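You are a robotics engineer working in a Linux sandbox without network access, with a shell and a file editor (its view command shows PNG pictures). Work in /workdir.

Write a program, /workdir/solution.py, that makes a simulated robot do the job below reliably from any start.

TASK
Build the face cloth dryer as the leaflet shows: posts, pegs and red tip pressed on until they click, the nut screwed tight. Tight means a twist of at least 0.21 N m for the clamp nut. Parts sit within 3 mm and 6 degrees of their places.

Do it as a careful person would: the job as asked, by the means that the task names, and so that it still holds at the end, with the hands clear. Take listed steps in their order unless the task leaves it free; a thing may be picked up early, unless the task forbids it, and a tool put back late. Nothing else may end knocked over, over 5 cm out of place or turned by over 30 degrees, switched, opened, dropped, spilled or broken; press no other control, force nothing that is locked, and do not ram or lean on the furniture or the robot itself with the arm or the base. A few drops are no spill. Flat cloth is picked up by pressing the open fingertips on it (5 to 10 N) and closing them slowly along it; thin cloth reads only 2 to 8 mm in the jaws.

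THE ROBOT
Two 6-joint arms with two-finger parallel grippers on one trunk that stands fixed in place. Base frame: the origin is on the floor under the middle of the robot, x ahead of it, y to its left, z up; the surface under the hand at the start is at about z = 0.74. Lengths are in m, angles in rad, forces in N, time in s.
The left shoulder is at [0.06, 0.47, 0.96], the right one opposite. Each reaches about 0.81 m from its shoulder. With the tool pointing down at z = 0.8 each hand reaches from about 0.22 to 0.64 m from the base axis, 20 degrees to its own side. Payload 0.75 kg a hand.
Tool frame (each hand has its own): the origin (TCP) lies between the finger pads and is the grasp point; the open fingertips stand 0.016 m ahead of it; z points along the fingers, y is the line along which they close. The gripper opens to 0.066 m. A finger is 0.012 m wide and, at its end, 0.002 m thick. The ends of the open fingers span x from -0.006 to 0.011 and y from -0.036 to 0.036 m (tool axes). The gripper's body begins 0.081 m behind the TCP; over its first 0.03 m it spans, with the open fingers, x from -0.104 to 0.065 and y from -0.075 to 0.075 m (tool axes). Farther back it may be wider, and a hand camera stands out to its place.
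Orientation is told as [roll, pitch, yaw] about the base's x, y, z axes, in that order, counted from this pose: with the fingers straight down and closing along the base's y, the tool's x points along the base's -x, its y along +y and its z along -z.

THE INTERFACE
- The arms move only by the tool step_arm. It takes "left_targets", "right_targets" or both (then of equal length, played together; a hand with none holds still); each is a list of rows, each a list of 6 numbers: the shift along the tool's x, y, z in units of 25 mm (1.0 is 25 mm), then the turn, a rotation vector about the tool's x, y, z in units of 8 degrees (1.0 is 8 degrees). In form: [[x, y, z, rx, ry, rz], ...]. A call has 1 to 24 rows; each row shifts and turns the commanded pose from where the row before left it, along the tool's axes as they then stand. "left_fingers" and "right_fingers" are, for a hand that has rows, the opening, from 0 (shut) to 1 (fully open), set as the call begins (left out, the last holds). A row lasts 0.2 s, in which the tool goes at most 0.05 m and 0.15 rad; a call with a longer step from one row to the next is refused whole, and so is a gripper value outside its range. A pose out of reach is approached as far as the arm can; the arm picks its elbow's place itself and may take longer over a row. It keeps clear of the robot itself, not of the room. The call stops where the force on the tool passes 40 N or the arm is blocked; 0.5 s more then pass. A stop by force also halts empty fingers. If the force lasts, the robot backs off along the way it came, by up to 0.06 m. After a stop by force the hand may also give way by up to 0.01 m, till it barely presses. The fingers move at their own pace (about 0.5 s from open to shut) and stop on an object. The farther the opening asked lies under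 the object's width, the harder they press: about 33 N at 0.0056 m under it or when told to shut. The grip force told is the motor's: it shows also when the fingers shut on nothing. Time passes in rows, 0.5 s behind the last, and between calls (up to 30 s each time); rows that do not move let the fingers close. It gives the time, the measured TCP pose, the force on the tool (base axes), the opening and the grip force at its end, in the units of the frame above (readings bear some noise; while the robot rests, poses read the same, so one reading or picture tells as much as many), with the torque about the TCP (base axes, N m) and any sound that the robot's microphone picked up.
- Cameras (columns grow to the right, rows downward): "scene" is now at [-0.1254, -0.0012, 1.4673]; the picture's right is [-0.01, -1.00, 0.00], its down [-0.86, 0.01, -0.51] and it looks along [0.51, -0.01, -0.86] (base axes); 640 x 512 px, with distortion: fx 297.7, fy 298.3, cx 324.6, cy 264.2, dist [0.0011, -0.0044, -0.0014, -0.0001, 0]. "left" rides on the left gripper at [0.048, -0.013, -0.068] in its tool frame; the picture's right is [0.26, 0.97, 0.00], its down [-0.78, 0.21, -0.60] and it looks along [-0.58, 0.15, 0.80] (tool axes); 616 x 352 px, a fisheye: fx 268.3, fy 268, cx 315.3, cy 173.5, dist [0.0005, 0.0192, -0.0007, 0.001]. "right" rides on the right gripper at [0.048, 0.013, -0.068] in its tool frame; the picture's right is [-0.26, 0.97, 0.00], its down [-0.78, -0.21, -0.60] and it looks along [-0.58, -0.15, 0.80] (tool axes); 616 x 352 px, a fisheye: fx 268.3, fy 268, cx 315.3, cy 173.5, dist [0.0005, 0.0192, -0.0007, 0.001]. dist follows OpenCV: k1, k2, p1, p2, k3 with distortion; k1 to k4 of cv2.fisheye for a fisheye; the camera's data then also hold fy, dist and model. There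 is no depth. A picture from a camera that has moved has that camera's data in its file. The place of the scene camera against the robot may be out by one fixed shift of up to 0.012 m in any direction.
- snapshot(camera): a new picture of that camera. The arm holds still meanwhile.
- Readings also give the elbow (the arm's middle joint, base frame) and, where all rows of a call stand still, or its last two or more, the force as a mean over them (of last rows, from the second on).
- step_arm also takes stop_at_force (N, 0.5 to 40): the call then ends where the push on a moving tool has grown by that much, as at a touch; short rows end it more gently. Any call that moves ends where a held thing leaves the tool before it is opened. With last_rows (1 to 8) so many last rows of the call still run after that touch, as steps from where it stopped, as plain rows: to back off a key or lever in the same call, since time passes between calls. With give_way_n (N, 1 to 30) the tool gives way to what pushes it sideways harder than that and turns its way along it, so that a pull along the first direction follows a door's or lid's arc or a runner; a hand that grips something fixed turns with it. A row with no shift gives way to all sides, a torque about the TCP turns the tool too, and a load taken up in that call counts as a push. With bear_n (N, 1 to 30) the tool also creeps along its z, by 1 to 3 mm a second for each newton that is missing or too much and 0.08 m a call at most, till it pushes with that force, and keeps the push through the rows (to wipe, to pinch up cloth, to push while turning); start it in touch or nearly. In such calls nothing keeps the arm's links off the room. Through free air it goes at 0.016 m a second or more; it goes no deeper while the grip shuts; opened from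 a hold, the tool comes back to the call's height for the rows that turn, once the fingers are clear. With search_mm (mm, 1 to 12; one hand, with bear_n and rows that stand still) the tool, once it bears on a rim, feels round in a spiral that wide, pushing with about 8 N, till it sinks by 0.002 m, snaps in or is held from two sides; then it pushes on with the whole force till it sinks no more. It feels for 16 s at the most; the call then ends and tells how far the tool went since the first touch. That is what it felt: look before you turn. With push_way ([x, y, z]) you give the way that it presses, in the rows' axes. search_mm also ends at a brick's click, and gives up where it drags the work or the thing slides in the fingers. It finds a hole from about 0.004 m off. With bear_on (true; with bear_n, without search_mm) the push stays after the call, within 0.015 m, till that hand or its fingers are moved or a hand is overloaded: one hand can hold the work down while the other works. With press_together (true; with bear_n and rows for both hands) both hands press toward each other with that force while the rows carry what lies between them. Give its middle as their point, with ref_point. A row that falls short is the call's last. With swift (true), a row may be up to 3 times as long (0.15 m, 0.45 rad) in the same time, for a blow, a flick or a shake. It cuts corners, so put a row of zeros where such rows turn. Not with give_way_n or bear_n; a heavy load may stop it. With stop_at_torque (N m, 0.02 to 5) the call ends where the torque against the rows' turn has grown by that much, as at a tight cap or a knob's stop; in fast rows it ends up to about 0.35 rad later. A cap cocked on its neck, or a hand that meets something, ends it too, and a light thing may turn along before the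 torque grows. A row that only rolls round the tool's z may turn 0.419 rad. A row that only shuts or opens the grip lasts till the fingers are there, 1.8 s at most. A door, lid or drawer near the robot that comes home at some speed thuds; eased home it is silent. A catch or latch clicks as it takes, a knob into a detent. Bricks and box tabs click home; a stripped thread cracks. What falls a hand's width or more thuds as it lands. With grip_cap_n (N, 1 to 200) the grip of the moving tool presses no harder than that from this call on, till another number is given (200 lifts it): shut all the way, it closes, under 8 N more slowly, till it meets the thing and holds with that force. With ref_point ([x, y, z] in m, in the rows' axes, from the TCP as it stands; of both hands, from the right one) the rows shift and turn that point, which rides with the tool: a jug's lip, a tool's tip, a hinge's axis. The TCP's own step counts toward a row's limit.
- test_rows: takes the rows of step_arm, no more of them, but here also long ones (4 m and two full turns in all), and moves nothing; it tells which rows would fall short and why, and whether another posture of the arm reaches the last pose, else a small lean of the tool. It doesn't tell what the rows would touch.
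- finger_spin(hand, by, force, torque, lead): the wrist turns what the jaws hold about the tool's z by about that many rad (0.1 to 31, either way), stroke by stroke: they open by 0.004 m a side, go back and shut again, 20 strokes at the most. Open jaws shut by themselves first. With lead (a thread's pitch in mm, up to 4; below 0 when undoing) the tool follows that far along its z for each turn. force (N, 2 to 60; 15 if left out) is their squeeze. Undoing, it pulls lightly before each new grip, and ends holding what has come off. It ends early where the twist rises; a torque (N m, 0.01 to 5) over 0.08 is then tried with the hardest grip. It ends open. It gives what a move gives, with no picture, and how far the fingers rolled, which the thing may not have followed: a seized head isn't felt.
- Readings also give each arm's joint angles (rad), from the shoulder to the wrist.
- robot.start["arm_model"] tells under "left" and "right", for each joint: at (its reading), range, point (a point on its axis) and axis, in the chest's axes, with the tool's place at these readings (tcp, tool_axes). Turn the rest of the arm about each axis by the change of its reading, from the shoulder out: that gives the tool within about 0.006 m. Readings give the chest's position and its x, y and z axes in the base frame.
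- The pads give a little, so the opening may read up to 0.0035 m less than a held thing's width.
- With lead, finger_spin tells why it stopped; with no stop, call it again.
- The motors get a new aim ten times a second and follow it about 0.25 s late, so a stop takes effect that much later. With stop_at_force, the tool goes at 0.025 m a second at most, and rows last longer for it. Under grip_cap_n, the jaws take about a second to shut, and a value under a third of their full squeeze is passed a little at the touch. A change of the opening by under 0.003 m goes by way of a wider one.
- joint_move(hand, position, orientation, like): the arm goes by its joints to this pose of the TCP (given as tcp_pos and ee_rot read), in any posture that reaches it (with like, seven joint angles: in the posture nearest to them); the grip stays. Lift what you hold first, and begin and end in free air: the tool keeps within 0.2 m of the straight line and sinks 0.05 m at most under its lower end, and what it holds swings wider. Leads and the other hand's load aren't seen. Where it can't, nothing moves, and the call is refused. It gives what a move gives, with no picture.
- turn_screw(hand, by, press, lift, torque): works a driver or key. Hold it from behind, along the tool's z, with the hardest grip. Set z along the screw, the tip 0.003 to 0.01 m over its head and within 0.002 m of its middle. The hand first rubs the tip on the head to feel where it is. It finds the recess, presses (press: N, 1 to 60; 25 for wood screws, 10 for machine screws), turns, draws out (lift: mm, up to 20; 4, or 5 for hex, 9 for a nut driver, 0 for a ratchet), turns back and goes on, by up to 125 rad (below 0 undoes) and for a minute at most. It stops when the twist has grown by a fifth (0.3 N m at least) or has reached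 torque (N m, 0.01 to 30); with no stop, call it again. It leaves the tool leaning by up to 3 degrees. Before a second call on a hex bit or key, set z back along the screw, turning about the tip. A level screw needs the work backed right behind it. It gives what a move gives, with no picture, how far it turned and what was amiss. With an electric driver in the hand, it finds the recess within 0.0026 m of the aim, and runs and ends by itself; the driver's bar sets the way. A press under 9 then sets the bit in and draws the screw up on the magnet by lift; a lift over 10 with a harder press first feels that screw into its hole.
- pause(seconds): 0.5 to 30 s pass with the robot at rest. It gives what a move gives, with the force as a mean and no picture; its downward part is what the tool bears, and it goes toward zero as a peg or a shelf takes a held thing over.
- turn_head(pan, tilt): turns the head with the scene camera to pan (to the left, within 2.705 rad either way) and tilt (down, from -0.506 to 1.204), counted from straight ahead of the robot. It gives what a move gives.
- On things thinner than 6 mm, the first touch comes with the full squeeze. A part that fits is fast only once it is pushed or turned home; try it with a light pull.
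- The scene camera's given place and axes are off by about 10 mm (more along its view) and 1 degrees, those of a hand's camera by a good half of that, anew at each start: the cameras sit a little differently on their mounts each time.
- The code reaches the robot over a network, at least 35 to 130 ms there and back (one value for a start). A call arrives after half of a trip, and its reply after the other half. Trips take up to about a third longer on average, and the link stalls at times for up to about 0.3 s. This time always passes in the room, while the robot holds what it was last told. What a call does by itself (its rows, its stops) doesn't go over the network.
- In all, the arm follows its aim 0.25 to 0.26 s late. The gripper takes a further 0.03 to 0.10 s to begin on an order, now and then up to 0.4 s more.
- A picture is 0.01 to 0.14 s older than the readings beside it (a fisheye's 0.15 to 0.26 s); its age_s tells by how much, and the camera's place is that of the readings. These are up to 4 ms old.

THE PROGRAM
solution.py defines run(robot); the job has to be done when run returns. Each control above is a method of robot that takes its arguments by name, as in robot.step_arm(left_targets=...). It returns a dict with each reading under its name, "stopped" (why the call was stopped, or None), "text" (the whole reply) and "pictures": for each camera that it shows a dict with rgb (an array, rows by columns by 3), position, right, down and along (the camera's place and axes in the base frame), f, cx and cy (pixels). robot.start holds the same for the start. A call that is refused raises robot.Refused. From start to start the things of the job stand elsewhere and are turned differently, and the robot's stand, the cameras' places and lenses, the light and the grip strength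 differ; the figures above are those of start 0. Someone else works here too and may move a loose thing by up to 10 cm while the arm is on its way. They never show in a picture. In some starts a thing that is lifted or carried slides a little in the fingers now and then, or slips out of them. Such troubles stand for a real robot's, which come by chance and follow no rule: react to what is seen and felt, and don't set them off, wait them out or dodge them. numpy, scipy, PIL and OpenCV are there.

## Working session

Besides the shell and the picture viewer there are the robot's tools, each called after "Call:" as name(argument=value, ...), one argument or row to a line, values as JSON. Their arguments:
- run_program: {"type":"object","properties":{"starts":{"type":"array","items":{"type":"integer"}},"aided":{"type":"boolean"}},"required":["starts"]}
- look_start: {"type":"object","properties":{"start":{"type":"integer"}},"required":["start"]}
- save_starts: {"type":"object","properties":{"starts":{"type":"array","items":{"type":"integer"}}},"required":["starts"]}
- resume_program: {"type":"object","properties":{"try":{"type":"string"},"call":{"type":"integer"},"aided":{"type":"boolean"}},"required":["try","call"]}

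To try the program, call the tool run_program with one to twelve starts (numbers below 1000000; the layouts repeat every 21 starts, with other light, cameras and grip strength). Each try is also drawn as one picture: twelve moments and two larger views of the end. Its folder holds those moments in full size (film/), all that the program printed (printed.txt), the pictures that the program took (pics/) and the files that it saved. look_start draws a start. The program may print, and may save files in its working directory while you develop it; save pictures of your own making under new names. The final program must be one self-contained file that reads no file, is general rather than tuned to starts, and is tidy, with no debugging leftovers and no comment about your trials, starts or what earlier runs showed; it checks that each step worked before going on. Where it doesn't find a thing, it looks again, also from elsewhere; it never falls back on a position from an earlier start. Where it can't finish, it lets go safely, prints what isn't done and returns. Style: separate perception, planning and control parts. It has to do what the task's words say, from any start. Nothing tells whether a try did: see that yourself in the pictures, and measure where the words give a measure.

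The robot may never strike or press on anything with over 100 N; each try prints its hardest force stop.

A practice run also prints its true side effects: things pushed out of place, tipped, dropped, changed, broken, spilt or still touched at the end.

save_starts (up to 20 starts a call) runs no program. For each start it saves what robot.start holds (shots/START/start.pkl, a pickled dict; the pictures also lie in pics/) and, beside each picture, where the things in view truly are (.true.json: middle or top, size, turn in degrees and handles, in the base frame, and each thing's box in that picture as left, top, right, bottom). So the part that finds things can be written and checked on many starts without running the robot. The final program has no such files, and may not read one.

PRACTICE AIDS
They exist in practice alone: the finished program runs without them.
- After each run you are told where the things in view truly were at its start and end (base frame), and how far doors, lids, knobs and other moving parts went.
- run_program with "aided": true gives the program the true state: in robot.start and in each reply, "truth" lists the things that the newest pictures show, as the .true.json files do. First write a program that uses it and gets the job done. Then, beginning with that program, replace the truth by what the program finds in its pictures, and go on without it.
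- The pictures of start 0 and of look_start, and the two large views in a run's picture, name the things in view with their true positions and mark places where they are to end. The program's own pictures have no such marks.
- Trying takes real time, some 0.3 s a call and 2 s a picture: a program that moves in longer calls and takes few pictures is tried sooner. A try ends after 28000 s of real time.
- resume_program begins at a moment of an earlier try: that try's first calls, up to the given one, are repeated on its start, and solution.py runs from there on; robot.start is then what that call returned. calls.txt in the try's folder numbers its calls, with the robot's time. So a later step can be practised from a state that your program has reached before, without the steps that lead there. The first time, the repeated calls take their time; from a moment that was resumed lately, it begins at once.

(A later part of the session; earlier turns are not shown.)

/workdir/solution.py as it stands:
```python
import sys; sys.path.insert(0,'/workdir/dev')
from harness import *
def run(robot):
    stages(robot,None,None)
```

```bash
cd /workdir; cat src/e_search.py src/j_scout.py
```

```text
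# ======================================================================
# Perception: finding things in pictures
# ======================================================================

def grid(low, high, spacing):
    axes = [np.arange(a, b + spacing / 2, spacing) for a, b in zip(low, high)]
    return np.stack(np.meshgrid(*axes, indexing="ij"), -1)


def rotations(vectors):
    return Rotation.from_rotvec(vectors).as_matrix()


def balance_white(rig, pictures, table):
    """Set the rig's white to the shade of the bare table."""
    points = grid([0.3, -0.55, table], [0.8, 0.55, table], 8 * MM).reshape(-1, 3)
    shades = []
    for picture in pictures:
        pixels = picture.project(points)
        shades.append(picture.lookup(cv2.blur(picture.rgb, (5, 5)), pixels[picture.lookup(picture.clear, pixels)]) + 4.0)
    shades = np.vstack(shades)
    tint = np.log(shades[:, [0, 2]] / shades[:, 1:2])
    plain = (np.abs(tint - [-0.05, -0.1]) < [0.35, 0.25]).all(1)
    plain &= shades[:, 1] > 0.6 * np.percentile(shades[plain, 1], 80)
    plain &= np.abs(tint[:, 0] - np.percentile(tint[plain, 0], 30)) < 0.03
    rig.white = np.median(shades[plain], 0)
    for picture in pictures:
        picture.refresh()


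def covered(picture, bodies, grow=2):
    """The mask of all that these bodies take up in the picture."""
    mask = np.zeros(picture.clear.shape, np.uint8)
    to_camera = inv(picture.pose)
    for body in bodies:
        for skin in body.shape.coarse_skins:
            seen = apply(to_camera @ body.pose, skin)
            seen = seen[seen[:, 2] > 0.1 * np.linalg.norm(seen, axis=1)]
            if len(seen) > 2:
                cv2.fillConvexPoly(mask, cv2.convexHull(picture.pixels(seen).round().astype(np.int32)), 1)
    return cv2.dilate(mask, np.ones((2 * grow + 1,) * 2, np.uint8)) > 0


def reconsider(pictures, body, others):
    """Give the body that one of its lookalike poses which explains the pictures best."""
    trials = [body.moved(body.pose @ change) for change in body.shape.lookalikes]
    others = [other for other in others if other is not body]
    gains = []
    for picture in pictures if body.shape.spine is not None else ():
        near = [other for other in others if other.colour != "wood" and np.linalg.norm(other.middle - body.middle) < 0.25]
        shows = picture.colour(body.colour)
        gain = shows * ~covered(picture, [other for other in near if other.colour == body.colour], 0)
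        gain = gain - (1 - shows) * ~covered(picture, [other for other in in_the_way(picture, body, near) if not behind(picture, other, body)])
        gains.append((picture, gain * picture.clear))

    def coverage(candidates):
        totals = np.array([sum(gain[covered(picture, [trial], 0)].sum() for picture, gain in gains) for trial in candidates])
        return totals / max(totals.max(), 1)

    best = trials[:1] + [trials[1 + i] for i in np.argsort(-coverage(trials)[1:])[:3]]
    for trial in best[1:]:
        Fit(pictures, {trial: spread(3, 8)}, others, steady=True).run((), (3, 2, 1.5, 1.2))
    merits = coverage(best) + [support(pictures, trial, others)[0] for trial in best]
    merits[0] += 0.03
    body.pose = best[merits.argmax()].pose


def behind(picture, body, other):
    eye = picture.pose[:3, 3]
    return np.linalg.norm(body.middle - eye) > np.linalg.norm(other.middle - eye) + body.shape.radius


def find_boards(picture, table, size=(317 * MM, 266 * MM), cell=4 * MM):
    """Frames at the middles of the two wooden boards, the left one first; None if not both show."""
    peaks = []
    plane = grid([-0.45, -0.9, 0], [0.45, 0.9, 0], cell)[:, :, 0]
    inner, outer = (tuple(int((side + grown) / cell) | 1 for side in size[::-1]) for grown in (0, 0.04))
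    for yaw in np.arange(-30, 31, 1.5) * DEG:
        points = apply(frame(rz(yaw), (0.55, 0, table + 8 * MM)), plane)
        pixels = picture.project(points.reshape(-1, 3)).reshape(*plane.shape[:2], 2)
        gain = (picture.lookup(picture.colour("wood"), pixels) - picture.lookup(picture.colour("table"), pixels))
        gain = gain * picture.lookup(picture.clear, pixels)
        within, around = (cv2.boxFilter(gain, -1, box, normalize=False) for box in (inner, outer))
        score = within / np.prod(inner) - (around - within) / (np.prod(outer) - np.prod(inner))
        for _ in range(2):
            best = np.unravel_index(score.argmax(), score.shape)
            peaks.append((score[best], frame(rz(yaw), points[best])))
            score[:, max(best[1] - inner[0], 0):best[1] + inner[0]] = -1
    peaks.sort(key=lambda peak: -peak[0])
    second = next(peak for peak in peaks if np.linalg.norm((peak[1] - peaks[0][1])[:3, 3]) > size[1])
    return sorted([peaks[0][1], second[1]], key=lambda T: -T[1, 3]) if second[0] > 0.6 else None


def find_leaflet(picture, shape, table, rack):
    """The pose behind the rack at which the card's face best covers white, with bare table round it."""
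    _, y1, z1 = shape.high
    slope = shape.corners[0][shape.corners[0][:, 2].argmax(), 0] / z1
    face = np.array([[z * slope, y, z] for z in np.linspace(0.01, z1 / 2, 5) for y in np.linspace(0.01 - y1, y1 - 0.01, 15)])
    around = np.array([[-0.012, y, 0] for y in np.linspace(-y1, y1, 20)] +
                      [[x, side * (y1 + 0.03), 0] for x in np.linspace(0, 0.06, 5) for side in (1, -1)])
    white, places = picture.colour("white"), grid([0.3, -0.2, 0], [0.5, 0.08, 0], 6 * MM).reshape(-1, 3)
    places = places + [*rack[:2, 3], table]
    best = (0, None)
    for yaw in np.arange(-14, 15, 2) * DEG:
        share = [picture.lookup(white, picture.project((places[:, None] + probes @ rz(yaw).T).reshape(-1, 3)))
                 .reshape(len(places), -1).mean(1) for probes in (face, around)]
        score = share[0] - 0.5 * share[1]
        if score.max() > best[0]:
            best = (score.max(), frame(rz(yaw), places[score.argmax()]))
    return best[1]


def find_table_edge(pictures, guess, span):
    """A frame on the table's edge, with its x pointing into the table, from one that is roughly so."""
    plane = grid([-0.1, span[0], 0], [0.1, span[1], 0], 2 * MM)[:, ::10, 0]
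    shows, sees = np.zeros(plane.shape[:2]), np.full(plane.shape[:2], 1e-3)
    for picture in pictures:
        pixels = picture.project(apply(guess, plane.reshape(-1, 3))).reshape(*plane.shape[:2], 2)
        shade = picture.lookup(picture.luma_chroma[..., 0], pixels) / picture.rig.white.mean()
        sees += picture.lookup(picture.clear, pixels)
        shows += picture.lookup(picture.clear, pixels) * ramp(shade, 0.4, 0.7)
    total = np.cumsum(shows / sees, 0)
    step = (total[16:] - 2 * total[8:-8] + total[:-16]) / 8 * (sees[:-16] > 0.5)
    x, y, _ = plane[step.argmax(0) + 8, np.arange(plane.shape[1])][step.max(0) > 0.4].T
    if len(x) < 6:
        return None
    slope = theilslopes(x, y)[0]
    return guess @ frame(rz(-slope), (np.median(x - slope * y), 0, 0))


class Finder:
    """Finds loose things of one shape and colour in a few pictures.

    The pictures vote on which cells of space hold the colour, poses are tried against these cells,
    and the best ones are fitted to the edges in the pictures, which confirm them or not.
    """

    CELL = 1.5 * MM

    def __init__(self, pictures, known, table, rng):
        self.pictures, self.known, self.table, self.rng = pictures, list(known), table, rng

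    def _weights(self, picture, points, pixels):
        return picture.lookup(self._free[picture], pixels) * ramp(np.linalg.norm(points - picture.pose[:3, 3], axis=1), 0.75, 0.25)

    def _votes(self, colour, points, pictures):
        shows, sees = np.zeros(len(points)), np.zeros(len(points))
        for picture in pictures:
            pixels = picture.project(points)
            weight = self._weights(picture, points, pixels)
            sees += weight
            shows += weight * picture.lookup(picture.colour(colour), pixels)
        return (shows / (sees + 0.15)) ** 2

    def _patches(self, colour, low, high):
        """Boxes on the table over which the colour shows, the largest first."""
        plane = grid([*low, 0], [*high, 0], 4 * MM)[:, :, 0]
        layers = [self._votes(colour, plane.reshape(-1, 3) + EZ * (self.table + height * MM), self.pictures)
                  for height in (6, 16, 28)]
        marked = (np.max(layers, 0).reshape(plane.shape[:2]) > 0.4).astype(np.uint8)
        count, labels = cv2.connectedComponents(cv2.dilate(marked, np.ones((5, 5), np.uint8)))
        patches = [plane[(labels == i) & (marked > 0)] for i in range(1, count)]
        return sorted((patch for patch in patches if len(patch) > 4), key=len, reverse=True)

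    def _guesses(self, body, patch, upright):
        """The few distinct poses that best fill the patch's cells, with their scores."""
        shape, rng = body.shape, self.rng
        cell = max(self.CELL, shape.radius / 25)
        low = np.r_[patch.min(0)[:2] - 0.02, self.table - 0.015]
        cells = grid(low, np.r_[patch.max(0)[:2] + 0.02, self.table + 0.07], cell)
        ground = patch + EZ * self.table
        pictures = sorted(self.pictures, key=lambda p: -self._weights(p, ground, p.project(ground)).sum())[:6]
        coarse = self._votes(body.colour, cells[::2, ::2, ::2].reshape(-1, 3), pictures) > 0.1
        near = binary_dilation(coarse.reshape(cells[::2, ::2, ::2].shape[:3]))
        near = near[np.ix_(*(np.arange(n) // 2 for n in cells.shape[:3]))]
        filled = np.zeros(near.shape)
        filled[near] = self._votes(body.colour, cells[near], pictures)
        filled[[0, -1]] = filled[:, [0, -1]] = filled[:, :, [0, -1]] = 0
        seeds = cells[(filled > 0.4) & (cells[..., 2] > self.table) & (cells[..., 2] < self.table + 0.05)]
        if len(seeds) < 5:
            return []
        inner, shell = shape.probes
        probes = np.vstack([inner, shell])
        worth = np.r_[np.full(len(inner), 1 / len(inner)), np.full(len(shell), -0.5 / len(shell))]

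        def score(R, p):
            if len(p) > 2000:
                return np.concatenate([score(R[i:i + 2000], p[i:i + 2000]) for i in range(0, len(p), 2000)])
            at = probes @ R.transpose(0, 2, 1) + p[:, None]
            index = np.clip(((at - low) / cell + 0.5).astype(int), 0, np.array(filled.shape) - 1)
            lowest = at[:, :len(inner), 2].min(1) - self.table
            astray = 0.15 * ramp(lowest, -1 * MM, -8 * MM) + 0.3 * ramp(lowest, 14 * MM, 35 * MM)
            astray = astray + upright * ramp(R[:, 2, 2], 0.95, 0.8)
            return filled[index[..., 0], index[..., 1], index[..., 2]] @ worth - astray

        count = 4000 if upright else 30000
        rests = shape.rests[:1] if upright else shape.rests
        R = rotations(rng.uniform(-np.pi, np.pi, (count, 1)) * EZ) @ rests[rng.integers(len(rests), size=count)]
        R = rotations(rng.normal(size=(count, 3)) * rng.choice([0, 0.1, 0.3], (count, 1))) @ R
        p = seeds[rng.integers(len(seeds), size=count)] - (R @ inner[rng.integers(len(inner), size=count), :, None])[..., 0]
        scores = score(R, p)
        for keep, size in ((500, 5), (350, 4), (250, 3), (180, 2), (120, 1.5), (90, 1), (70, 0.7)):
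            keep //= 4 if upright else 1
            best = np.argsort(-scores)[:keep]
            steps = rng.normal(size=(keep, 24, 6)) * size * MM * (rng.random((keep, 24, 6)) < 0.5)
            steps[:, 0] = 0
            turns = (steps[..., 3:] * shape.turn_scale).reshape(-1, 3)
            R, p = R[best].repeat(24, 0) @ rotations(turns), p[best].repeat(24, 0) + steps[..., :3].reshape(-1, 3)
            scores = score(R, p)
            winners = scores.reshape(keep, 24).argmax(1) + 24 * np.arange(keep)
            R, p, scores = R[winners], p[winners], scores[winners]
        guesses = []
        for i in np.argsort(-scores):
            pose = frame(R[i], p[i]) @ shift(*-shape.middle)
            if scores[i] > max(0.3, scores.max() - 0.15) and all(shape.differs(pose, other) for _, other in guesses):
                guesses.append((scores[i], pose))
        return guesses[:3]

    def _confirmed(self, body, pose):
        """The guess fitted to the edges, and the share of these that the pictures confirm."""
        pictures = best_pictures(self.pictures, body.moved(pose), 4)
        trial = body.moved(pose)
        Fit(pictures, {trial: spread(4, 8)}, self.known, steady=True).run((5, 3), (2.5, 2, 1.5, 1.2))
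        reconsider(pictures, trial, self.known)
        share, count = support(pictures, trial, self.known)
        return share * min(1, count / 40), trial.pose

    def find(self, bodies, low, high, upright=False, least=0.5):
        """Give poses to as many of these like bodies as show between two corners; return those."""
        waiting, found = list(bodies), []
        self._free = {p: p.clear & ~covered(p, [b for b in self.known if b.colour != "wood"] + p.other_hands)
                      for p in self.pictures}
        weak = []
        patches = self._patches(bodies[0].colour, low, high)
        while patches and waiting:
            patch, body = patches.pop(0), waiting[0]
            if len(patch) * (4 * MM) ** 2 < 0.25 * body.shape.least_shadow:
                continue
            tried = [(*self._confirmed(body, pose), score) for score, pose in self._guesses(body, patch, upright)]
            if not tried:
                continue
            share, pose, _ = max(tried, key=lambda trial: trial[0] + 0.5 * trial[2])
            if share < least + 0.15:
                weak.append((share, pose))
                continue
            found.append(self._take(waiting, pose))
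            rest = patch[body.shape.distance(apply(inv(pose), np.c_[patch[:, :2], np.full(len(patch), body.middle[2])])) > 6 * MM]
            if len(rest) > 4:
                patches.insert(0, rest)
        for share, pose in sorted(weak, key=lambda trial: -trial[0]):
            if waiting and share > least:
                found.append(self._take(waiting, pose))
        return found

    def _take(self, waiting, pose):
        body = waiting.pop(0)
        body.pose = pose
        self.known.append(body)
        self._free = {p: free & ~covered(p, [body]) for p, free in self._free.items()}
        return body


def best_pictures(pictures, body, count):
    """The pictures that show most of the body, and largest."""
    points = apply(body.pose, body.shape.probes[0] + body.shape.middle)
    worth = [p.lookup(p.clear, p.project(points)).mean() ** 2 / np.linalg.norm(p.pose[:3, 3] - body.middle)
             for p in pictures]
    return [pictures[i] for i in np.argsort(worth)[::-1][:count] if worth[i] > 0]


# ======================================================================
# Looking: taking pictures where they are needed, and keeping the world up to date
# ======================================================================

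def held_doubt(hand):
    """How far a held part may lie from where it is thought to: it can slide on the pads and turn between them."""
    tool = hand.tool
    to_middle = about_origin(apply(tool, FINGERTIP) - hand.load.middle)
    return to_middle @ spread([3, 1, 3], [4, 8, 2.5], tool[:3, :3]) @ to_middle.T


class Scout:
    SURE, PLAIN = 0.45, 0.62

    def __init__(self, link, world, planner, mover, rng):
        self.link, self.world, self.planner, self.mover, self.rng = link, world, planner, mover, rng
        self.lenses = {hand: Picture(link.robot.start["pictures"][hand.name], hand.rig, hand.joints, WIDE_OPEN)
                       for hand in world.hands}

    def _layer(self, height):
        """An obstacle that stands for all that may lie on the table unseen."""
        return Body("unseen", slab_shape(0, 700, 0, 1500, -20, height), pose=self.world.table.pose)

    def _corners(self):
        world = self.world
        return (np.array([world.front_edge - 0.01, world.table.pose[1, 3] + 0.02]),
                np.array([world.rack.middle[0] + 0.27, world.board.middle[1] + 0.3]))

    def survey(self):
        """Find the boards, learn the errors of both arms and their cameras, and find every part."""
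        world = self.world
        for hand in world.hands:
            self.mover.travel(hand, hand.rest, WIDE_OPEN, [self._layer(150)], may_send_away=False)
        overview = self._find_furniture()
        pictures = self._tour(*self._corners(), 16)
        self._calibrate(pictures, overview)
        self._find(pictures, *self._corners())
        every = [body for body in world.things(world.leaflet) if body.colour]
        Fit(pictures, {body: spread(3, 5) if isinstance(body, Part) else spread([3, 3, 0.3], [0.1, 0.1, 1]) for body in every},
            world.things(*every), rigs=[hand.rig for hand in world.hands]).run((), (2, 1.5, 1.2))
        self.search_missing()

    def _find_furniture(self):
        world = self.world
        for pan, tilt in ((-0.1, 0.95), (-0.1, 0.8), (0.1, 1.05)):
            picture = self.link.scene_picture(pan, tilt)
            balance_white(picture.rig, [picture], world.height)
            middles = find_boards(picture, world.height)
            if not middles:
                continue
            for body, middle in zip((world.board, world.rack), middles):
                body.pose = middle @ shift(*-body.shape.middle[:2])
            Fit([picture], {body: spread([12, 12, 0.5], [0.1, 0.1, 2]) for body in (world.board, world.rack)},
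                steady=True).run((8, 5, 3), (2, 1.5))
            world.leaflet.pose = find_leaflet(picture, world.leaflet.shape, world.height, world.rack.pose)
            corner = self._table_corner([picture])
            if corner is not None and world.leaflet.pose is not None:
                world.set_table(corner @ shift(y=15 * MM))
                self._expect_posts()
                return picture
        raise Trouble("the table and its two boards are not to be seen")

    def _table_corner(self, pictures):
        """The frame at the table's near right corner, or None."""
        x, y, z = *self.world.rack.pose[:2, 3], self.world.height
        front = find_table_edge(pictures, shift(x - 0.08, y, z), (-0.3, 0.6))
        side = find_table_edge(pictures, frame(rz(np.pi / 2), (x, y - 0.42, z)), (-0.4, 0.04))
        return None if front is None or side is None else front @ shift(y=apply(inv(front), side[:3, 3])[1])

    def _expect_posts(self):
        for name, y in (("short post", 0.0), ("threaded post", -60 * MM)):
            self.world.parts[name][0].pose = self.world.board.pose @ frame(rz(np.pi / 2), (0, y, 0))

    def _tour(self, low, high, count):
        """Pictures of a stretch of the table, from the hands that hold nothing."""
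        world, unseen = self.world, [self._layer(55)]
        hands = [hand for hand in world.hands if not hand.load]
        cells = grid([*low, world.height], [*high, world.height], max(np.max(high - low) / 45, 0.01)).reshape(-1, 3)
        pictures = []
        for hand, postures in self.planner.survey_views(hands, self.lenses, cells, count, world.obstacles() + unseen).items():
            for q in postures:
                try:
                    self.mover.make_room(hand, [q])
                    self.mover.travel(hand, q, WIDE_OPEN, unseen)
                    pictures.append(self.link.picture(hand))
                except Trouble as trouble:
                    print("a view is left out:", trouble)
            if postures:
                self.mover.rest(hand)
        return pictures

    def _calibrate(self, pictures, overview):
        """Fit the rigs to the fingers and the boards, then the other fixed things to the pictures."""
        world, rigs = self.world, [hand.rig for hand in self.world.hands]
        for rig in rigs:
            own = [picture for picture in pictures if picture.rig is rig]
            balance_white(rig, own, world.height)
            Fit(own[:4], {}, rigs=[rig], steady=True).run((40, 25, 15, 8), (4, 3, 2))
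            for picture in own:
                picture.refresh()
            balance_white(rig, own, world.height)
        boards = {body: spread([15, 15, 0.3], [0.1, 0.1, 2]) for body in (world.board, world.rack)}
        Fit(pictures, boards, rigs=rigs).run((50, 35, 20, 12, 8, 5), (4, 3, 2, 1.5, 1.2))
        Fit(pictures, {world.leaflet: spread([20, 20, 0.5], [0.1, 0.1, 3])}, steady=True).run((25, 15, 8, 4), (3, 2))
        Fit([overview], {body: spread(0.1, 0.01) for body in boards}, rigs=[overview.rig], steady=True).run((12, 8, 5, 3), (2, 1.5))
        corner = self._table_corner(pictures + [overview])
        if corner is not None:
            world.set_table(corner)
        self._expect_posts()
        for name in ("short post", "threaded post"):
            post = world.parts[name][0]
            Fit(best_pictures(pictures, post, 5), {post: spread([1.5, 1.5, 0.7], [1, 1, 2])}, world.things(post)).run()
        for lens in self.lenses.values():
            lens.refresh()

    def _find(self, pictures, low, high):
        """Look for all parts that have no known place."""
        world = self.world
        finder = Finder(pictures, world.things(), world.height, self.rng)
        for name in ("foot", "dish", "hub", "cover", "coupler", "red tip", "nut", "peg", "arm"):
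            missing = [part for part in world.parts[name] if part.pose is None]
            if missing:
                near = np.maximum(low, [world.front_edge + 0.01, -9]) if missing[0].colour == "dark" else low
                finder.find(missing, near, high, upright=missing[0].kind.stands)

    def missing(self):
        return [part for parts in self.world.parts.values() for part in parts if part.pose is None]

    def search_missing(self):
        """Look for lost parts round where they were last seen, then all over the table, from new viewpoints each time."""
        low, high = self._corners()
        stretches = [(np.maximum(low, part.last_seen[:2] - 0.14), np.minimum(high, part.last_seen[:2] + 0.14), 5)
                     for part in self.missing() if part.last_seen is not None]
        for low, high, count in stretches + [(low, high, 12)] * 2:
            if self.missing() and (high > low).all():
                note(" search", [part.name for part in self.missing()], low, high)
                self._find(self._tour(low, high, count), low, high)

    def measure(self, pictures, doubts, anchor=0):
        """Fit bodies to the pictures, exactly so in one picture's frame; tell how well each is confirmed."""
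        world = self.world
        Fit(pictures, doubts, world.things(*doubts), anchor=pictures[anchor], jitter=7).lock_on(self.rng).run((), (1.5, 1.2, 1.2))
        for body in doubts:
            if body.shape.spine is not None and not body.parent:
                reconsider(pictures, body, world.things())
        return [support(pictures, body, world.things(body))[0] for body in doubts]

    def watch(self, hand, points, acting, postures):
        """Bring a hand to where it sees these points, clear of the acting hand in all those postures."""
        world = self.world
        sweep = [body for q in postures for body in acting.bodies(q)]
        blockers = acting.bodies(postures[0]) + [body for body in world.things(acting.load) if body.middle[2] > 0.8]
        eye = (acting.rig.tool(postures[0]) @ acting.rig.mount)[:3, 3]
        q = self.planner.best_view(hand, points, blockers, world.obstacles() + sweep, (10, 55), [eye])
        try:
            if q is not None:
                self.mover.travel(hand, q, WIDE_OPEN, may_send_away=False)
        except Trouble:
            return False
        return q is not None
```

```bash
cd /workdir/dev; sed -i "s/t\['middle'\]/t['centre']/" sr.py; cat fv.py harness.py go.sh core.py; (OMP_NUM_THREADS=1 timeout 570 python sr.py 020_start1 020_start2 020_start3 020_start4 020_start5 020_start6 > /tmp/sr1.txt 2>&1 &) ; (OMP_NUM_THREADS=1 timeout 570 python sr.py 020_start7 020_start8 020_start9 020_start10 020_start11 020_start12 > /tmp/sr2.txt 2>&1 &)
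```

```text
"""usage: fv.py RUN n1 n2 ... [z=size] : draws the fits that ended at these call numbers"""
from harness import *
def fits(d):
    f=open(d+'/fits.pkl','rb'); out=[]
    while True:
        try: out.append(pickle.load(f))
        except EOFError: return out
def rundir(r): return glob.glob('/workdir/runs/%s*'%r)[0]
class Replay:
    def __init__(s,r):
        s.d=rundir(r); s.L=load(s.d); s.F=fits(s.d)
        ck=glob.glob(s.d+'/ck_*.pkl'); st=s.L[0][2]
        n0=int(open(s.d+'/n0').read()) if os.path.exists(s.d+'/n0') else int(open(s.d+'/notes.txt').read().split()[0][1:])
        s.n0=n0; s.B=Builder(Fake(pickle.load(open('/workdir/shots/0/start.pkl','rb'))))
        s.parts=[p for ps in s.B.world.parts.values() for p in ps]
    def call(s,n): return s.L[n-s.n0]
    def fit(s,n,when='after'):
        f=next(f for f in s.F if f['n']==n); restore(s.B,f[when]); H=s.B.world.hands; pics=[]
        for h,q,op,jit in f['pics']:
            m=n
            while H[h].name not in s.call(m)[2].get('pictures',{}): m-=1
            p=Picture(s.call(m)[2]['pictures'][H[h].name],H[h].rig,q,op,H[h].other.bodies())
            if when=='after': p.jitter=jit
            pics.append(p)
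        return f,pics,[s.parts[i] for i in f['doubts']]
if __name__=='__main__':
    R=Replay(sys.argv[1]); o=dict(a.split('=') for a in sys.argv[2:] if '=' in a); ims=[];lab=[]
    for n in [int(a) for a in sys.argv[2:] if '=' not in a]:
        f,pics,bodies=R.fit(n,'before' if o.get('redo') else o.get('when','after'))
        if o.get('redo'):
            old=[b.pose for b in bodies]; t=time.time(); r=R.B.scout.measure(pics,dict(zip(bodies,f['doubts'].values())),**f['k'])
            print(n,np.round(f['r'],2),np.round(r,2),*[np.round(offset(b.pose,T)/([MM]*3+[DEG]*3),1) for b,T in zip(bodies,old)],'%.1fs'%(time.time()-t))
        for p in pics:
            box='auto'
            if 'w' in o:
                c=p.project(apply(bodies[0].pose,np.array(eval(o.get('at','[0,0,0]')))*MM)[None])[0].astype(int); w=int(o['w'])//2
                c=np.clip(c,w,p.size-w); box=(c[0]-w,c[1]-w,c[0]+w,c[1]+w)
            if o.get('full'): box=None
            ims.append(draw(p,[] if o.get('raw') else bodies,float(o.get('z',400)),box,gamma=float(o.get('g',.7)),others=R.B.world.things())); lab.append(n)
    mosaic(ims,int(o.get('c',4)),'/workdir/v/a.png',lab)
"""dev: runs the Builder with logging, checkpoints and resume"""
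import sys; sys.path.insert(0,'/workdir/dev')
import os; os.environ['OPENBLAS_NUM_THREADS']='1'
import core, traceback
from core import *
cv2.setNumThreads(1)
class Counter(Log):
    n=0; B=None
    def __getattr__(s,name):
        f=Log.__getattr__(s,name)
        def g(**k):
            s.n+=1; r=f(**k)
            if s.B: pickle.dump((s.n,[(v.aim,v.aim_known) for v in s.B.servos.values()]),s._a); s._a.flush()
            return r
        return g
def state(B):
    W=B.world; parts=[p for ps in W.parts.values() for p in ps]
    return dict(parts=[(p.name,p.pose,parts.index(p.parent) if p.parent else None,p.seat,p.failures) for p in parts],flags=(W.surveyed,W.foot_placed),bias=[list(B.link.biases[h]) for h in W.hands],
        fix=[b.pose for b in (W.table,W.board,W.rack,W.leaflet)],edge=W.front_edge,
        hands=[(h.rig.nominal_mount,h.rig.chain.shoulder,h.rig.errors,h.rig.white,parts.index(h.load) if h.load else None,h.grip,h.width,B.servos[h].aim,B.servos[h].aim_known,h.joints,h.opening) for h in W.hands])
def restore(B,S):
    W=B.world; parts=[p for ps in W.parts.values() for p in ps]
    for p,(n,T,par,seat,f) in zip(parts,S['parts']): p.pose,p.parent,p.seat,p.failures=T,None if par is None else parts[par],seat,f
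    for b,T in zip((W.table,W.board,W.rack,W.leaflet),S['fix']): b.pose=T
    W.set_table(W.table.pose); W.surveyed,W.foot_placed=S.get('flags',(True,True))
    for h,b in zip(W.hands,S.get('bias',[])): B.link.biases[h]=list(b)
    for h,x in zip(W.hands,S['hands']):
        h.rig.nominal_mount,h.rig.chain.shoulder,h.rig.errors,h.rig.white,l,h.grip,h.width,B.servos[h].aim,B.servos[h].aim_known,h.joints,h.opening=x; h.load=None if l is None else parts[l]
        B.scout.lenses[h].refresh()
class Fake:
    Refused=Exception
    def __init__(s,start): s.start=start
def offline(d,tag):
    S=pickle.load(open(f'{d}/ck_{tag}.pkl','rb')); B=Builder(Fake(S['start'])); restore(B,S); return B
def begin(robot,ck=None):
    robot=Counter(robot); out=open('notes.txt','w',buffering=1)
    core.note=lambda *w:print('[%d %.0fs %.0fc]'%(robot.n,robot.last['time'],time.process_time()),*w,file=out)
    core.print=lambda *w,**k:core.note('!!',*w)
    S=ck and pickle.load(open(ck,'rb'))
    if S: robot.start=S['start']; robot.n=S['n']
    open('n0','w').write(str(robot.n)); B=Builder(robot)
    if S: restore(B,S)
    robot.B=B; robot._a=open('aims.pkl','wb')
    def save(tag): pickle.dump(dict(state(B),start=robot.start,n=robot.n),open(f'ck_{tag}.pkl','wb')); core.note('CHECK',tag)
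    B.save=save; fits=open('fits.pkl','wb'); m=B.scout.measure
    def measure(pictures,doubts,**k):
        before=state(B); r=m(pictures,doubts,**k); parts=[p for ps in B.world.parts.values() for p in ps]
        pickle.dump(dict(n=robot.n,before=before,after=state(B),doubts={parts.index(b):c for b,c in doubts.items()},k=k,pics=[([h.rig for h in B.world.hands].index(p.rig),p.joints_read,p.opening,p.jitter) for p in pictures],r=r),fits); fits.flush(); return r
    B.scout.measure=measure
    return B
class Halt(Exception): pass
def stages(robot,ck=None,until=None,limit=2300,skip=()):
    """run the job from a checkpoint, saving one after each step"""
    B=begin(robot,ck); W=B.world; step=B.next_step; core.STEPS[:]=[s for s in STEPS if s[0] not in skip]
    def next_step():
        if B.link.reading['time']>limit: raise Halt('time')
        name='survey' if not W.surveyed else 'foot' if not W.foot_placed else W.open_steps()[0][0] if W.open_steps() else None
        try: r=step()
        except Trouble: B.save('trouble%d'%B.link.robot.n); raise
        if name:
            tag=name.replace(' ','')+(str(sum(p.parent is not None for p in W.parts[name])) if name not in ('survey','foot') else ''); B.save(tag)
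            if tag==until: raise Halt('until')
        return r
    B.next_step=next_step
    try: B.build()
    except Halt as e: core.note('HALT',e)
    except Exception: core.note(traceback.format_exc()); print(traceback.format_exc()[-200:])
    print('open:',[(n,len(p)) for n,p in W.open_steps()][:2])
    return B
#!/bin/bash
# go.sh RUN TAG UNTIL : dev solution that resumes from a checkpoint; prints the call number
if [ "$1" = "-" ]; then ck=None; else d=$(ls -d /workdir/runs/$1* | head -1); ck="'$d/ck_$2.pkl'"; echo $(basename $d) $(grep "CHECK $2\$" $d/notes.txt | cut -d' ' -f1); fi
u=None; [ -n "$3" ] && u="'$3'"
cat > /workdir/solution.py <<F
import sys; sys.path.insert(0,'/workdir/dev')
from harness import *
def run(robot):
    stages(robot,$ck,$u)
F
"""dev: executes the src modules in one namespace"""
import glob,sys,os,pickle,time
sys.path.insert(0,'/workdir/dev')
from view import shots,mosaic,crop
from lib0 import load,Log,extra
for _f in sorted(glob.glob('/workdir/src/[a-z]_*.py')): exec(compile(open(_f).read(),_f,'exec'))
np.set_printoptions(precision=3,suppress=True,linewidth=200)
def tcp_of(r,h):
    a=r[h+'_ee_rot']; return frame(rz(a[2])@ry(a[1])@rx(a[0])@np.diag([-1.,1,-1]),r[h+'_tcp_pos'])
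def q_of(r,h,ch):
    s=-1 if h=='left' else 1
    return ch.nearest(tcp_of(r,h),np.array(r[h+'_joint angles'])[[0,1,3,4,5,6]]*[s,1,1,s,1,s])
def rigs_of(start):
    R={h:Rig(inv(tcp_of(start,h))@camera_frame(start['pictures'][h]),Chain((.06,y,.96))) for h,y in (('left',.47),('right',-.47))}
    R['scene']=Rig(camera_frame(start['pictures']['scene'])); return R
def pic_of(s,R):
    h=s['cam']
    return Picture(s['pic'],R[h]) if h=='scene' else Picture(s['pic'],R[h],q_of(s['r'],h,R[h].chain),s['r'][h+'_opening'])
def draw(pic,bodies,z=1,box=None,gamma=.8,fingers=False,others=()):
    a=[Edges(pic,b.shape,b.pose,in_the_way(pic,b,list(bodies)+list(others))).pixels for b in bodies if b.pose is not None]
    if fingers: a+=[Edges(pic,FINGER,pic.tool@f,known=pic.in_lens).pixels for f in finger_frames(pic.opening)]
    a=np.vstack(a+[np.zeros((0,2))])
    if box=='auto' and len(a): box=(*np.maximum(a.min(0).astype(int)-10,0),*(a.max(0).astype(int)+11))
    if box is None or box=='auto': box=(0,0,*pic.size)
    x0,y0,x1,y1=box; im=(255*(pic.rgb[y0:y1,x0:x1]/255.)**gamma).astype(np.uint8)
    if z>20: z=z/max(im.shape)
    im=cv2.resize(im,None,fx=z,fy=z,interpolation=cv2.INTER_CUBIC)
    for u in a: cv2.circle(im,tuple((((u-[x0,y0]+.5)*z-.5)*16).astype(int).tolist()),8 if z<1.6 else 14,(255,0,255),-1,cv2.LINE_AA,4)
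    return im
def darkmask(P):
    m=np.mean([cv2.morphologyEx((cv2.blur(p.rgb.max(2),(3,3))<0.42*np.percentile(p.rgb.max(2),75)).astype(np.uint8),cv2.MORPH_OPEN,np.ones((11,11),np.uint8)) for p in P],0)>.6
    m=cv2.dilate(m.astype(np.uint8),np.ones((9,9),np.uint8))==0
    for p in P: p.clear=p.in_lens&m
def table_white(P):
    f=np.vstack([cv2.blur(p.rgb,(3,3))[p.clear][::5] for p in P]).astype(float)+4; c=np.log(f[:,[0,2]]/f[:,1:2])
    k=(np.abs(c-[-.05,-.12])<[.3,.2]).all(1)&(f[:,1]>70); return np.median(f[k],0)
def defaults(f):
    import inspect; return {k:float(v.default) for k,v in inspect.signature(f).parameters.items()}
def dims(build,par,groups,free=None,iters=(3,2,1.5,1.2,1.2),psig=2.):
    """groups: list of dict(T=pose, obs=[(pic, A, B)], cov); the shape's pose in a picture is A@T@B"""
    par=dict(par); free=free or list(par); p0=dict(par); nf=len(free)
    for g in groups: g.setdefault('T0',g['T'])
    for rng in iters:
        sh=build(**par); alt=[]
        for k in free:
            for e in (0.02,-0.02,0.005,-0.005):
                s2=build(**{**par,k:par[k]+e})
                if len(s2.centre)==len(sh.centre): break
            alt.append((s2,e))
        Js=[];offs=[];ws=[]; N=nf+6*len(groups)
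        for v,g in enumerate(groups):
            for pic,A,B,known,bl in g['obs']:
                T=A@g['T']@B; E=Edges(pic,sh,T,bl,known=known)
                if len(E)<5: continue
                off,w=pic.find_edges(E.pixels,E.normals,rng); J=np.zeros((len(E),N))
                J[:,nf+6*v:nf+6*v+6]=E.response((A@g['T'])[:3,3])@np.kron(np.eye(2),A[:3,:3]); eye=apply(inv(T),pic.pose[:3,3])
                for j,(s2,e) in enumerate(alt):
                    c=((apply(T,s2.edges_from(eye)[0][E.index])-E.points)*E.gradient).sum(1)/e; J[:,j]=np.where(np.abs(c)>30,0,c)
                Js.append(J);offs.append(off);ws.append(w)
        J=np.vstack(Js);off=np.concatenate(offs);w=np.concatenate(ws); x=np.zeros(N)
        P=block_diag(np.eye(nf)/psig**2,*[np.linalg.inv(g['cov']) for g in groups]); d=np.r_[[par[k]-p0[k] for k in free],np.concatenate([offset(g['T'],g['T0']) for g in groups])]
        for it in range(6):
            r=off-J@x; ww=w/(1+(r/(rng*.35))**2); H=J.T@(J*ww[:,None])+P; x=np.linalg.solve(H,J.T@(ww*off)-P@d)
        for j,k in enumerate(free): par[k]+=x[j]
        for v,g in enumerate(groups): g['T']=nudge(g['T'],x[nf+6*v:nf+6*v+6])
    sd=np.sqrt(np.diag(np.linalg.inv(H)))*0.4
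    print(build.__name__,', '.join('%s=%.2f'%(k,par[k])+('(%.1f)'%sd[j] if sd[j]>.15 else '') for j,k in enumerate(free)),'| mad %.2f'%np.median(np.abs(r[w>.5])))
    return par
def rigs0(start):
    R=rigs_of(start)
    for h,(e,w) in pickle.load(open('/workdir/dev/rig0.pkl','rb')).items(): R[h].errors=e; R[h].white=w
    return R
```

```bash
cd /workdir; cat src/f_clearance.py src/g_parts.py
```

```text
# ======================================================================
# Planning: reach and clearance
# ======================================================================

class Cloud:
    """Balls that cover the skin of a rigid thing, in small groups for a quick first test."""

    def __init__(self, points, radii):
        groups = [np.arange(len(points))]
        while len(groups[0]) > 16:
            groups = [half for group in groups for half in
                      np.array_split(group[np.argsort(points[group, np.ptp(points[group], axis=0).argmax()])], 2)]
        index = np.array([np.resize(group, len(groups[0])) for group in groups])
        self.points, self.radii = points[index], np.broadcast_to(radii, len(points))[index]
        self.centres = self.points.mean(1)
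        self.bounds = (np.linalg.norm(self.points - self.centres[:, None], axis=2) + self.radii).max(1)

    def room(self, poses, obstacles, room):
        """The given room, or less where the obstacles come nearer. Deep overlaps are not told apart."""
        room = np.array(np.broadcast_to(room, len(poses)), float)
        if not len(poses):
            return room
        turns, places = poses[:, :3, :3].transpose(0, 2, 1), poses[:, None, :3, 3]
        centres = self.centres @ turns + places
        low, high = centres.min((0, 1)), centres.max((0, 1))
        for body in obstacles:
            shape, middle = body.shape, body.middle
            if np.maximum(low - middle, middle - high).max() > shape.radius + self.bounds.max() + room.max():
                continue
            back, live = inv(body.pose), np.flatnonzero(room > -4 * MM)
            local = apply(back, centres[live])
            gap = np.maximum(shape.low - local, local - shape.high).max(2) - self.bounds
            i, group = np.nonzero(gap < room[live, None])
            near = shape.distance(local[i, group]) - self.bounds[group] < room[live[i]]
            i, group = live[i[near]], group[near]
            for part in range(0, len(i), 2000):
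                k, g = i[part:part + 2000], group[part:part + 2000]
                points = apply(back, self.points[g] @ turns[k] + places[k]).reshape(-1, 3)
                np.minimum.at(room, k, (shape.distance(points).reshape(len(k), -1) - self.radii[g]).min(1))
        return room


def finger_cloud():
    fine, coarse = np.vstack(FINGER.skins(2.5 * MM)), np.vstack(FINGER.skins(7 * MM))
    points = np.vstack([fine[fine[:, 2] > -8 * MM], coarse[coarse[:, 2] <= -8 * MM]])
    return Cloud(points, 3 * MM * ramp(points[:, 2], 0, -50 * MM))


FINGER_CLOUD = finger_cloud()
PALM_CLOUD = Cloud(np.vstack(PALM.skins(16 * MM)), 8 * MM)
LINK_BALL = Cloud(np.zeros((1, 3)), 55 * MM)
FINGERTIP = np.array([3.3, 0, 16.6]) * MM
WIDE_OPEN = 66 * MM


def gripper_room(tools, openings, obstacles, most=10 * MM):
    """How near the obstacles come to a gripper at each of these tool frames."""
    aside = np.tile(np.eye(4), (len(tools), 1, 1))
    room = PALM_CLOUD.room(tools, obstacles, most)
    for side in (1, -1):
        aside[:, 1, 1], aside[:, 1, 3] = side, side * np.asarray(openings) / 2
        room = FINGER_CLOUD.room(tools @ aside, obstacles, room)
    return room


def gripper_bodies(tool, opening):
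    return [Body("palm", PALM, pose=tool)] + [Body("finger", FINGER, pose=tool @ side) for side in finger_frames(opening)]


class Hand:
    """One arm as the planner knows it. Its joint angles are always those that would be read."""

    SWEEP = np.array([0.55, 0.55, 0.42, 0.18, 0.22, 0.1])

    def __init__(self, name, rig):
        self.name, self.rig = name, rig
        self.shoulder = rig.chain.shoulder
        self.rest = np.array([0.0, -0.75, 1.9, 0.0, 1.3, 0.0])
        self.joints = self.opening = self.load = self.grip = self.width = self.other = None

    @property
    def tool(self):
        return self.rig.tool(self.joints)

    def tools(self, q):
        return shift(*self.rig.errors[6:9]) @ self.rig.chain.links(q + self.rig.errors[:6])[2]

    def nearest(self, tools, q):
        errors = self.rig.errors
        return self.rig.chain.nearest(shift(*-errors[6:9]) @ tools, q + errors[:6]) - errors[:6]

    @staticmethod
    def strain(q):
        """How unfit postures are for fine work; infinite for those that the arm cannot take."""
        slack = np.minimum(q - Chain.LOW, Chain.HIGH - q).min(-1)
        bend, wrist = q[..., 2] - 0.2, np.abs(q[..., 4])
        motor_in = wrist - 1.65 - 0.55 * ramp(np.cos(q[..., 5]) * np.sign(q[..., 4]), -0.8, 0.1)
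        cost = 0.5 * ramp(slack, 0.3, 0.05) + 0.8 * ramp(bend, 0.75, 0.2) ** 2 + 0.4 * ramp(wrist, 0.35, 0.05)
        cost = cost + 0.1 * np.abs(q[..., 3]) + 0.02 * np.abs(q[..., 5])
        return np.where((slack > 0.04) & (bend > 0.2) & (motor_in < 0), cost, np.inf)

    def postures(self, tools, *side_trips):
        """For each tool frame the best posture and its strain, if short straight moves reach its side trips."""
        errors = self.rig.errors
        both = wrap(self.rig.chain.solve(shift(*-errors[6:9]) @ tools) - errors[:6])
        costs = self.strain(both)
        for trip in side_trips:
            i, k = np.nonzero(np.isfinite(costs))
            there = self.nearest(trip[i], both[i, k])
            costs[i, k] += np.where(np.abs(there - both[i, k]).max(1) < 0.9, 0.2 * self.strain(there), np.inf)
        return both[np.arange(len(both)), costs.argmin(1)], costs.min(1)

    def link_room(self, q, obstacles, room):
        elbow, wrist, _ = self.rig.chain.links(q)
        balls = [(self.shoulder + 2 * elbow) / 3] + [elbow + share * (wrist - elbow) for share in np.linspace(0, 1, 7)]
        poses = np.tile(np.eye(4), (len(balls) * len(elbow), 1, 1))
        poses[:, :3, 3] = np.vstack(balls)
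        return LINK_BALL.room(poses, obstacles, np.tile(np.broadcast_to(room, len(elbow)), len(balls))).reshape(len(balls), -1).min(0)

    def room(self, q, obstacles, most=30 * MM):
        """How near the obstacles come to the arm, with what it holds, in each posture."""
        tools = self.tools(q)
        room = self.link_room(q, obstacles, gripper_room(tools, self.opening, obstacles, most))
        return self.load.kind.cloud.room(tools @ inv(self.grip), obstacles, room) if self.load else room

    def bodies(self, q=None):
        """The arm as a set of obstacles."""
        q = self.joints if q is None else q
        elbow, wrist, _ = (x[0] for x in self.rig.chain.links(q))
        links = [Body("link", LINK, pose=frame(turn_onto(EZ, b - a), a)) for a, b in ((self.shoulder, elbow), (elbow, wrist))]
        return links + gripper_bodies(self.rig.tool(q), self.opening)


def find_path(hand, goal, obstacles, front_edge, rng, margin=20 * MM):
    """Postures after the present one, with straight free ways between them, that end at the goal; or None."""
    ends = np.array([hand.joints, goal])
    room_at_ends = hand.room(ends, obstacles)
    least_x = min(front_edge + 0.04, hand.tools(ends)[:, 0, 3].min() - 5 * MM) if hand.load else 0.15

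    def free(q):
        away = np.linalg.norm((q[:, None] - ends) * hand.SWEEP, axis=2)
        needed = np.minimum(margin, (room_at_ends - 1.5 * MM + 0.12 * away).min(1))
        ok = (np.isfinite(hand.strain(q)) | (away.min(1) < 0.02)) & (hand.tools(q)[:, 0, 3] > least_x)
        ok[ok] = hand.room(q[ok], obstacles, margin + MM) > needed[ok]
        return ok

    def way_free(a, b):
        steps = int(np.abs(b - a) @ hand.SWEEP / (14 * MM)) + 2
        return free(np.linspace(a, b, steps)[2::5]).all() and free(np.linspace(a, b, steps)).all()

    if way_free(*ends):
        return [goal]
    lifts = [hand.nearest(shift(z=up) @ hand.tools(ends) @ shift(z=-back), ends)
             for up in (0, 0.04, 0.09, 0.16) for back in (0, 0.04, 0.09) if up or back]
    lifts += [ends + [0, -a, a * b, 0, a * c, 0] for a in (0.2, 0.45) for b, c in ((0, 1), (0.7, 0))]
    nodes, known = np.vstack([ends] + [q[free(q)] for q in (np.nan_to_num(np.vstack(lifts), nan=9.0),)]), {}
    for attempt in range(10):
        share = rng.random((min(40 + 20 * attempt, 140), 1))
        extra = ends[0] + share * (ends[1] - ends[0]) - [0, 0.25, 0, 0, 0, 0]
        extra = extra + rng.normal(size=extra.shape) * [0.2, 0.25, 0.25, 0.3, 0.4, 0.4] * (1 + 0.4 * (attempt % 5))
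        nodes = np.vstack([nodes, extra[free(extra)]])
        steps = np.abs(nodes[:, None] - nodes)
        lengths = (steps * [1.7, 1.7, 1.3, 1, 1, 1]).max(2) + 0.5 * steps @ hand.SWEEP + 0.35
        for _ in range(60):
            for (a, b), ok in known.items():
                lengths[a, b] = lengths[b, a] = lengths[a, b] * ok
            before = dijkstra(lengths, indices=0, return_predecessors=True)[1]
            route = [1]
            while before[route[0]] >= 0:
                route.insert(0, before[route[0]])
            if route[0] != 0:
                break
            for a, b in zip(route, route[1:]):
                if (a, b) not in known:
                    known[a, b] = way_free(nodes[a], nodes[b])
                if not known[a, b]:
                    break
            else:
                return list(nodes[route[1:]])
    return None


# ======================================================================
# Planning: the parts, how they are held and where they go
# ======================================================================

def pinch(centre, closing, width, tilts, depths, lever=0.0):
    """Grasps that close on a spot, with the tool tilted about the closing line from pointing down.

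    Depths tell how far the fingertips reach past the spot, in mm. The lever tells, in mm, how far a
    push along the joint's axis passes the grip; it is None where the grip is unfit for joining.
    """
    down = -EZ if abs(closing[2]) < 0.5 else EX
    grasps = []
    for tilt, depth, flip in product(tilts, depths, (1, -1)):
        z, y = rot(np.multiply(closing, tilt * DEG)) @ down, np.multiply(closing, flip)
        pose = frame(np.c_[np.cross(y, z), y, z], np.multiply(centre, MM)) @ shift(*(EZ * depth * MM - FINGERTIP))
        flaw = np.inf if lever is None else lever / 30 + 0.25 * (1 + z[2])
        grasps.append((pose, width * MM, 0.5 * ramp(depth, 5, 0) ** 2, flaw))
    return grasps


def round_pinch(height, width, depths, turns=1):
    return [grasp for k in range(turns) for grasp in
            pinch((0, 0, height), rz(k * np.pi / 3 / turns) @ EY, width, (0, 10, 20, 30, 40, 50, 60), depths)]


ALL_ROUND = range(0, 360, 15)


def arm_grasps():
    grasps = pinch((1, 0, 5), EY, 8.6, ALL_ROUND, (1, 3.5), lever=1)
    for x in (18, 32, 46, 60, 74, 84):
        grasps += pinch((x, 0, 5), EY, 8.6, ALL_ROUND, (1, 3.5), lever=None)
        grasps += pinch((x, 0, 5), EZ, 9.9, ALL_ROUND, (1, 3), lever=x if x < 40 else None)
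    return grasps + pinch((0, 0, -8), EY, 9.6, ALL_ROUND, (1, 3.5), lever=None) + \
        pinch((0, 0, -9), EX, 11.1, ALL_ROUND, (1, 3.5), lever=None)


def peg_grasps():
    grasps = pinch((0, 0, 8), EY, 14.9, ALL_ROUND, (1, 4), lever=0) + pinch((7.6, 0, 8), EX, 30.3, ALL_ROUND, (1, 4), lever=3)
    for z, thick in ((-27, 9.8), (-16, 11)):
        grasps += pinch((16, 0, z), EX, thick, ALL_ROUND, (1, 4), lever=None)
        grasps += pinch((16, 0, z), EY, 10.4, ALL_ROUND, (1, 4), lever=None)
    return grasps + pinch((16, 0, 22), EX, 15, ALL_ROUND, (1, 4), lever=None)


def nut_grasps():
    """Only grips along the wrist's axis can turn it."""
    aslant = [(*grasp[:3], np.inf) for grasp in round_pinch(8.5, 31, (1.5, 4))]
    return aslant + [(pose @ shift(FINGERTIP[0]), *rest) for pose, *rest in pinch((0, 0, 8.5), EY, 31, (0,), (4,))]


def post_grasps(heights):
    return [grasp for z in heights for grasp in pinch((0, 0, z), EX, 19, range(0, 105, 15), (7,), lever=z / 15)]


class Kind:
    """A sort of part. It meets its counterpart at `entry` over its seat and is clear of it at `clear`."""

    GAP = 4.5 * MM

    def __init__(self, shape, colour, grasps, entry=0.0, clear=None, clicks=False, stands=True):
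        self.shape, self.colour, self.clicks, self.stands = shape, colour, clicks, stands
        self.entry, self.clear = entry * MM, (clear or entry) * MM
        self.cloud = Cloud(np.vstack(shape.skins(max(2.5 * MM, shape.radius / 14))), 0.0)
        poses, widths, weakness, flaws = (np.array(column) for column in zip(*grasps))
        itself = [Body("", shape, pose=np.eye(4))]
        fits = gripper_room(poses, widths + 2 * MM, itself) > -0.5 * MM
        for back in (0, 0.012, 0.03):
            fits &= gripper_room(poses @ shift(z=-back), widths + 2 * self.GAP, itself) > 2 * MM
        self.grips, self.widths, self.weakness, self.flaws = poses[fits], widths[fits], weakness[fits], flaws[fits]
        self.partners = {}

    def flaw_of(self, grip):
        """The flaw of the listed grip that is most like this one."""
        grips = (self.shape.copies[:, None] @ self.grips).reshape(-1, 4, 4)
        apart = np.linalg.norm(apply_each(grips, FINGERTIP) - apply(grip, FINGERTIP), axis=1) / 0.03
        return self.flaws[np.argmin(apart + np.linalg.norm(grips[:, :3, :3] - grip[:3, :3], axis=(1, 2))) % len(self.grips)]


class Part(Body):
    def __init__(self, name, kind):
        super().__init__(name, kind.shape, kind.colour)
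        self.kind = kind
        self.parent = self.seat = self.last_seen = None
        self.failures = self.doubts = 0

    def lose(self):
        self.last_seen, self.pose, self.parent = self.middle, None, None


def make_parts():
    """The parts by name."""
    kinds = {
        "foot": Kind(foot_shape(), "dark", round_pinch(24, 29.2, (8,), 4)),
        "dish": Kind(dish_shape(), "teal", round_pinch(13, 40.6, (2, 4.5)), 24),
        "short post": Kind(short_post_shape(), None, post_grasps((50, 75, 100)), 22, clicks=True, stands=False),
        "coupler": Kind(coupler_shape(), "teal", round_pinch(22, 26.8, (7,), 4), 16, clicks=True),
        "threaded post": Kind(threaded_post_shape(), None, post_grasps((40, 62, 84)), 16, clicks=True, stands=False),
        "hub": Kind(hub_shape(), "white", round_pinch(29, 28, (3, 6), 4), 34.4, 70.4),
        "arm": Kind(arm_shape(), "teal", arm_grasps(), 15.9, stands=False),
        "cover": Kind(cover_shape(), "white", round_pinch(10, 36.4, (2.5, 5)), 27, 40.5),
        "nut": Kind(nut_shape(), "dark", nut_grasps(), 24.5),
        "red tip": Kind(tip_shape(), "red", round_pinch(9, 17, (2, 5)), 10, clicks=True),
        "peg": Kind(peg_shape(), "yellow", peg_grasps(), 10.9, clicks=True, stands=False),
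    }
    return {name: [Part(name, kind) for _ in range(6 if name in ("arm", "peg") else 1)] for name, kind in kinds.items()}


# The leaflet's steps: each part, the part that it goes on, and its seats there.
STEPS = [
    ("dish", "foot", [shift(z=12 * MM)]),
    ("short post", "foot", [shift(z=14 * MM)]),
    ("coupler", "short post", [shift(z=117 * MM)]),
    ("threaded post", "coupler", [shift(z=22 * MM)]),
    ("hub", "threaded post", [shift(z=91.6 * MM)]),
    ("arm", "hub", [frame(rz(k * np.pi / 3)) @ shift(28 * MM, 0, 20 * MM) for k in range(6)]),
    ("cover", "threaded post", [shift(z=121.5 * MM)]),
    ("nut", "threaded post", [shift(z=137.5 * MM)]),
    ("red tip", "threaded post", [shift(z=152 * MM)]),
    ("peg", "arm", [shift(94.4 * MM, 0, 9.7 * MM)]),
]
```

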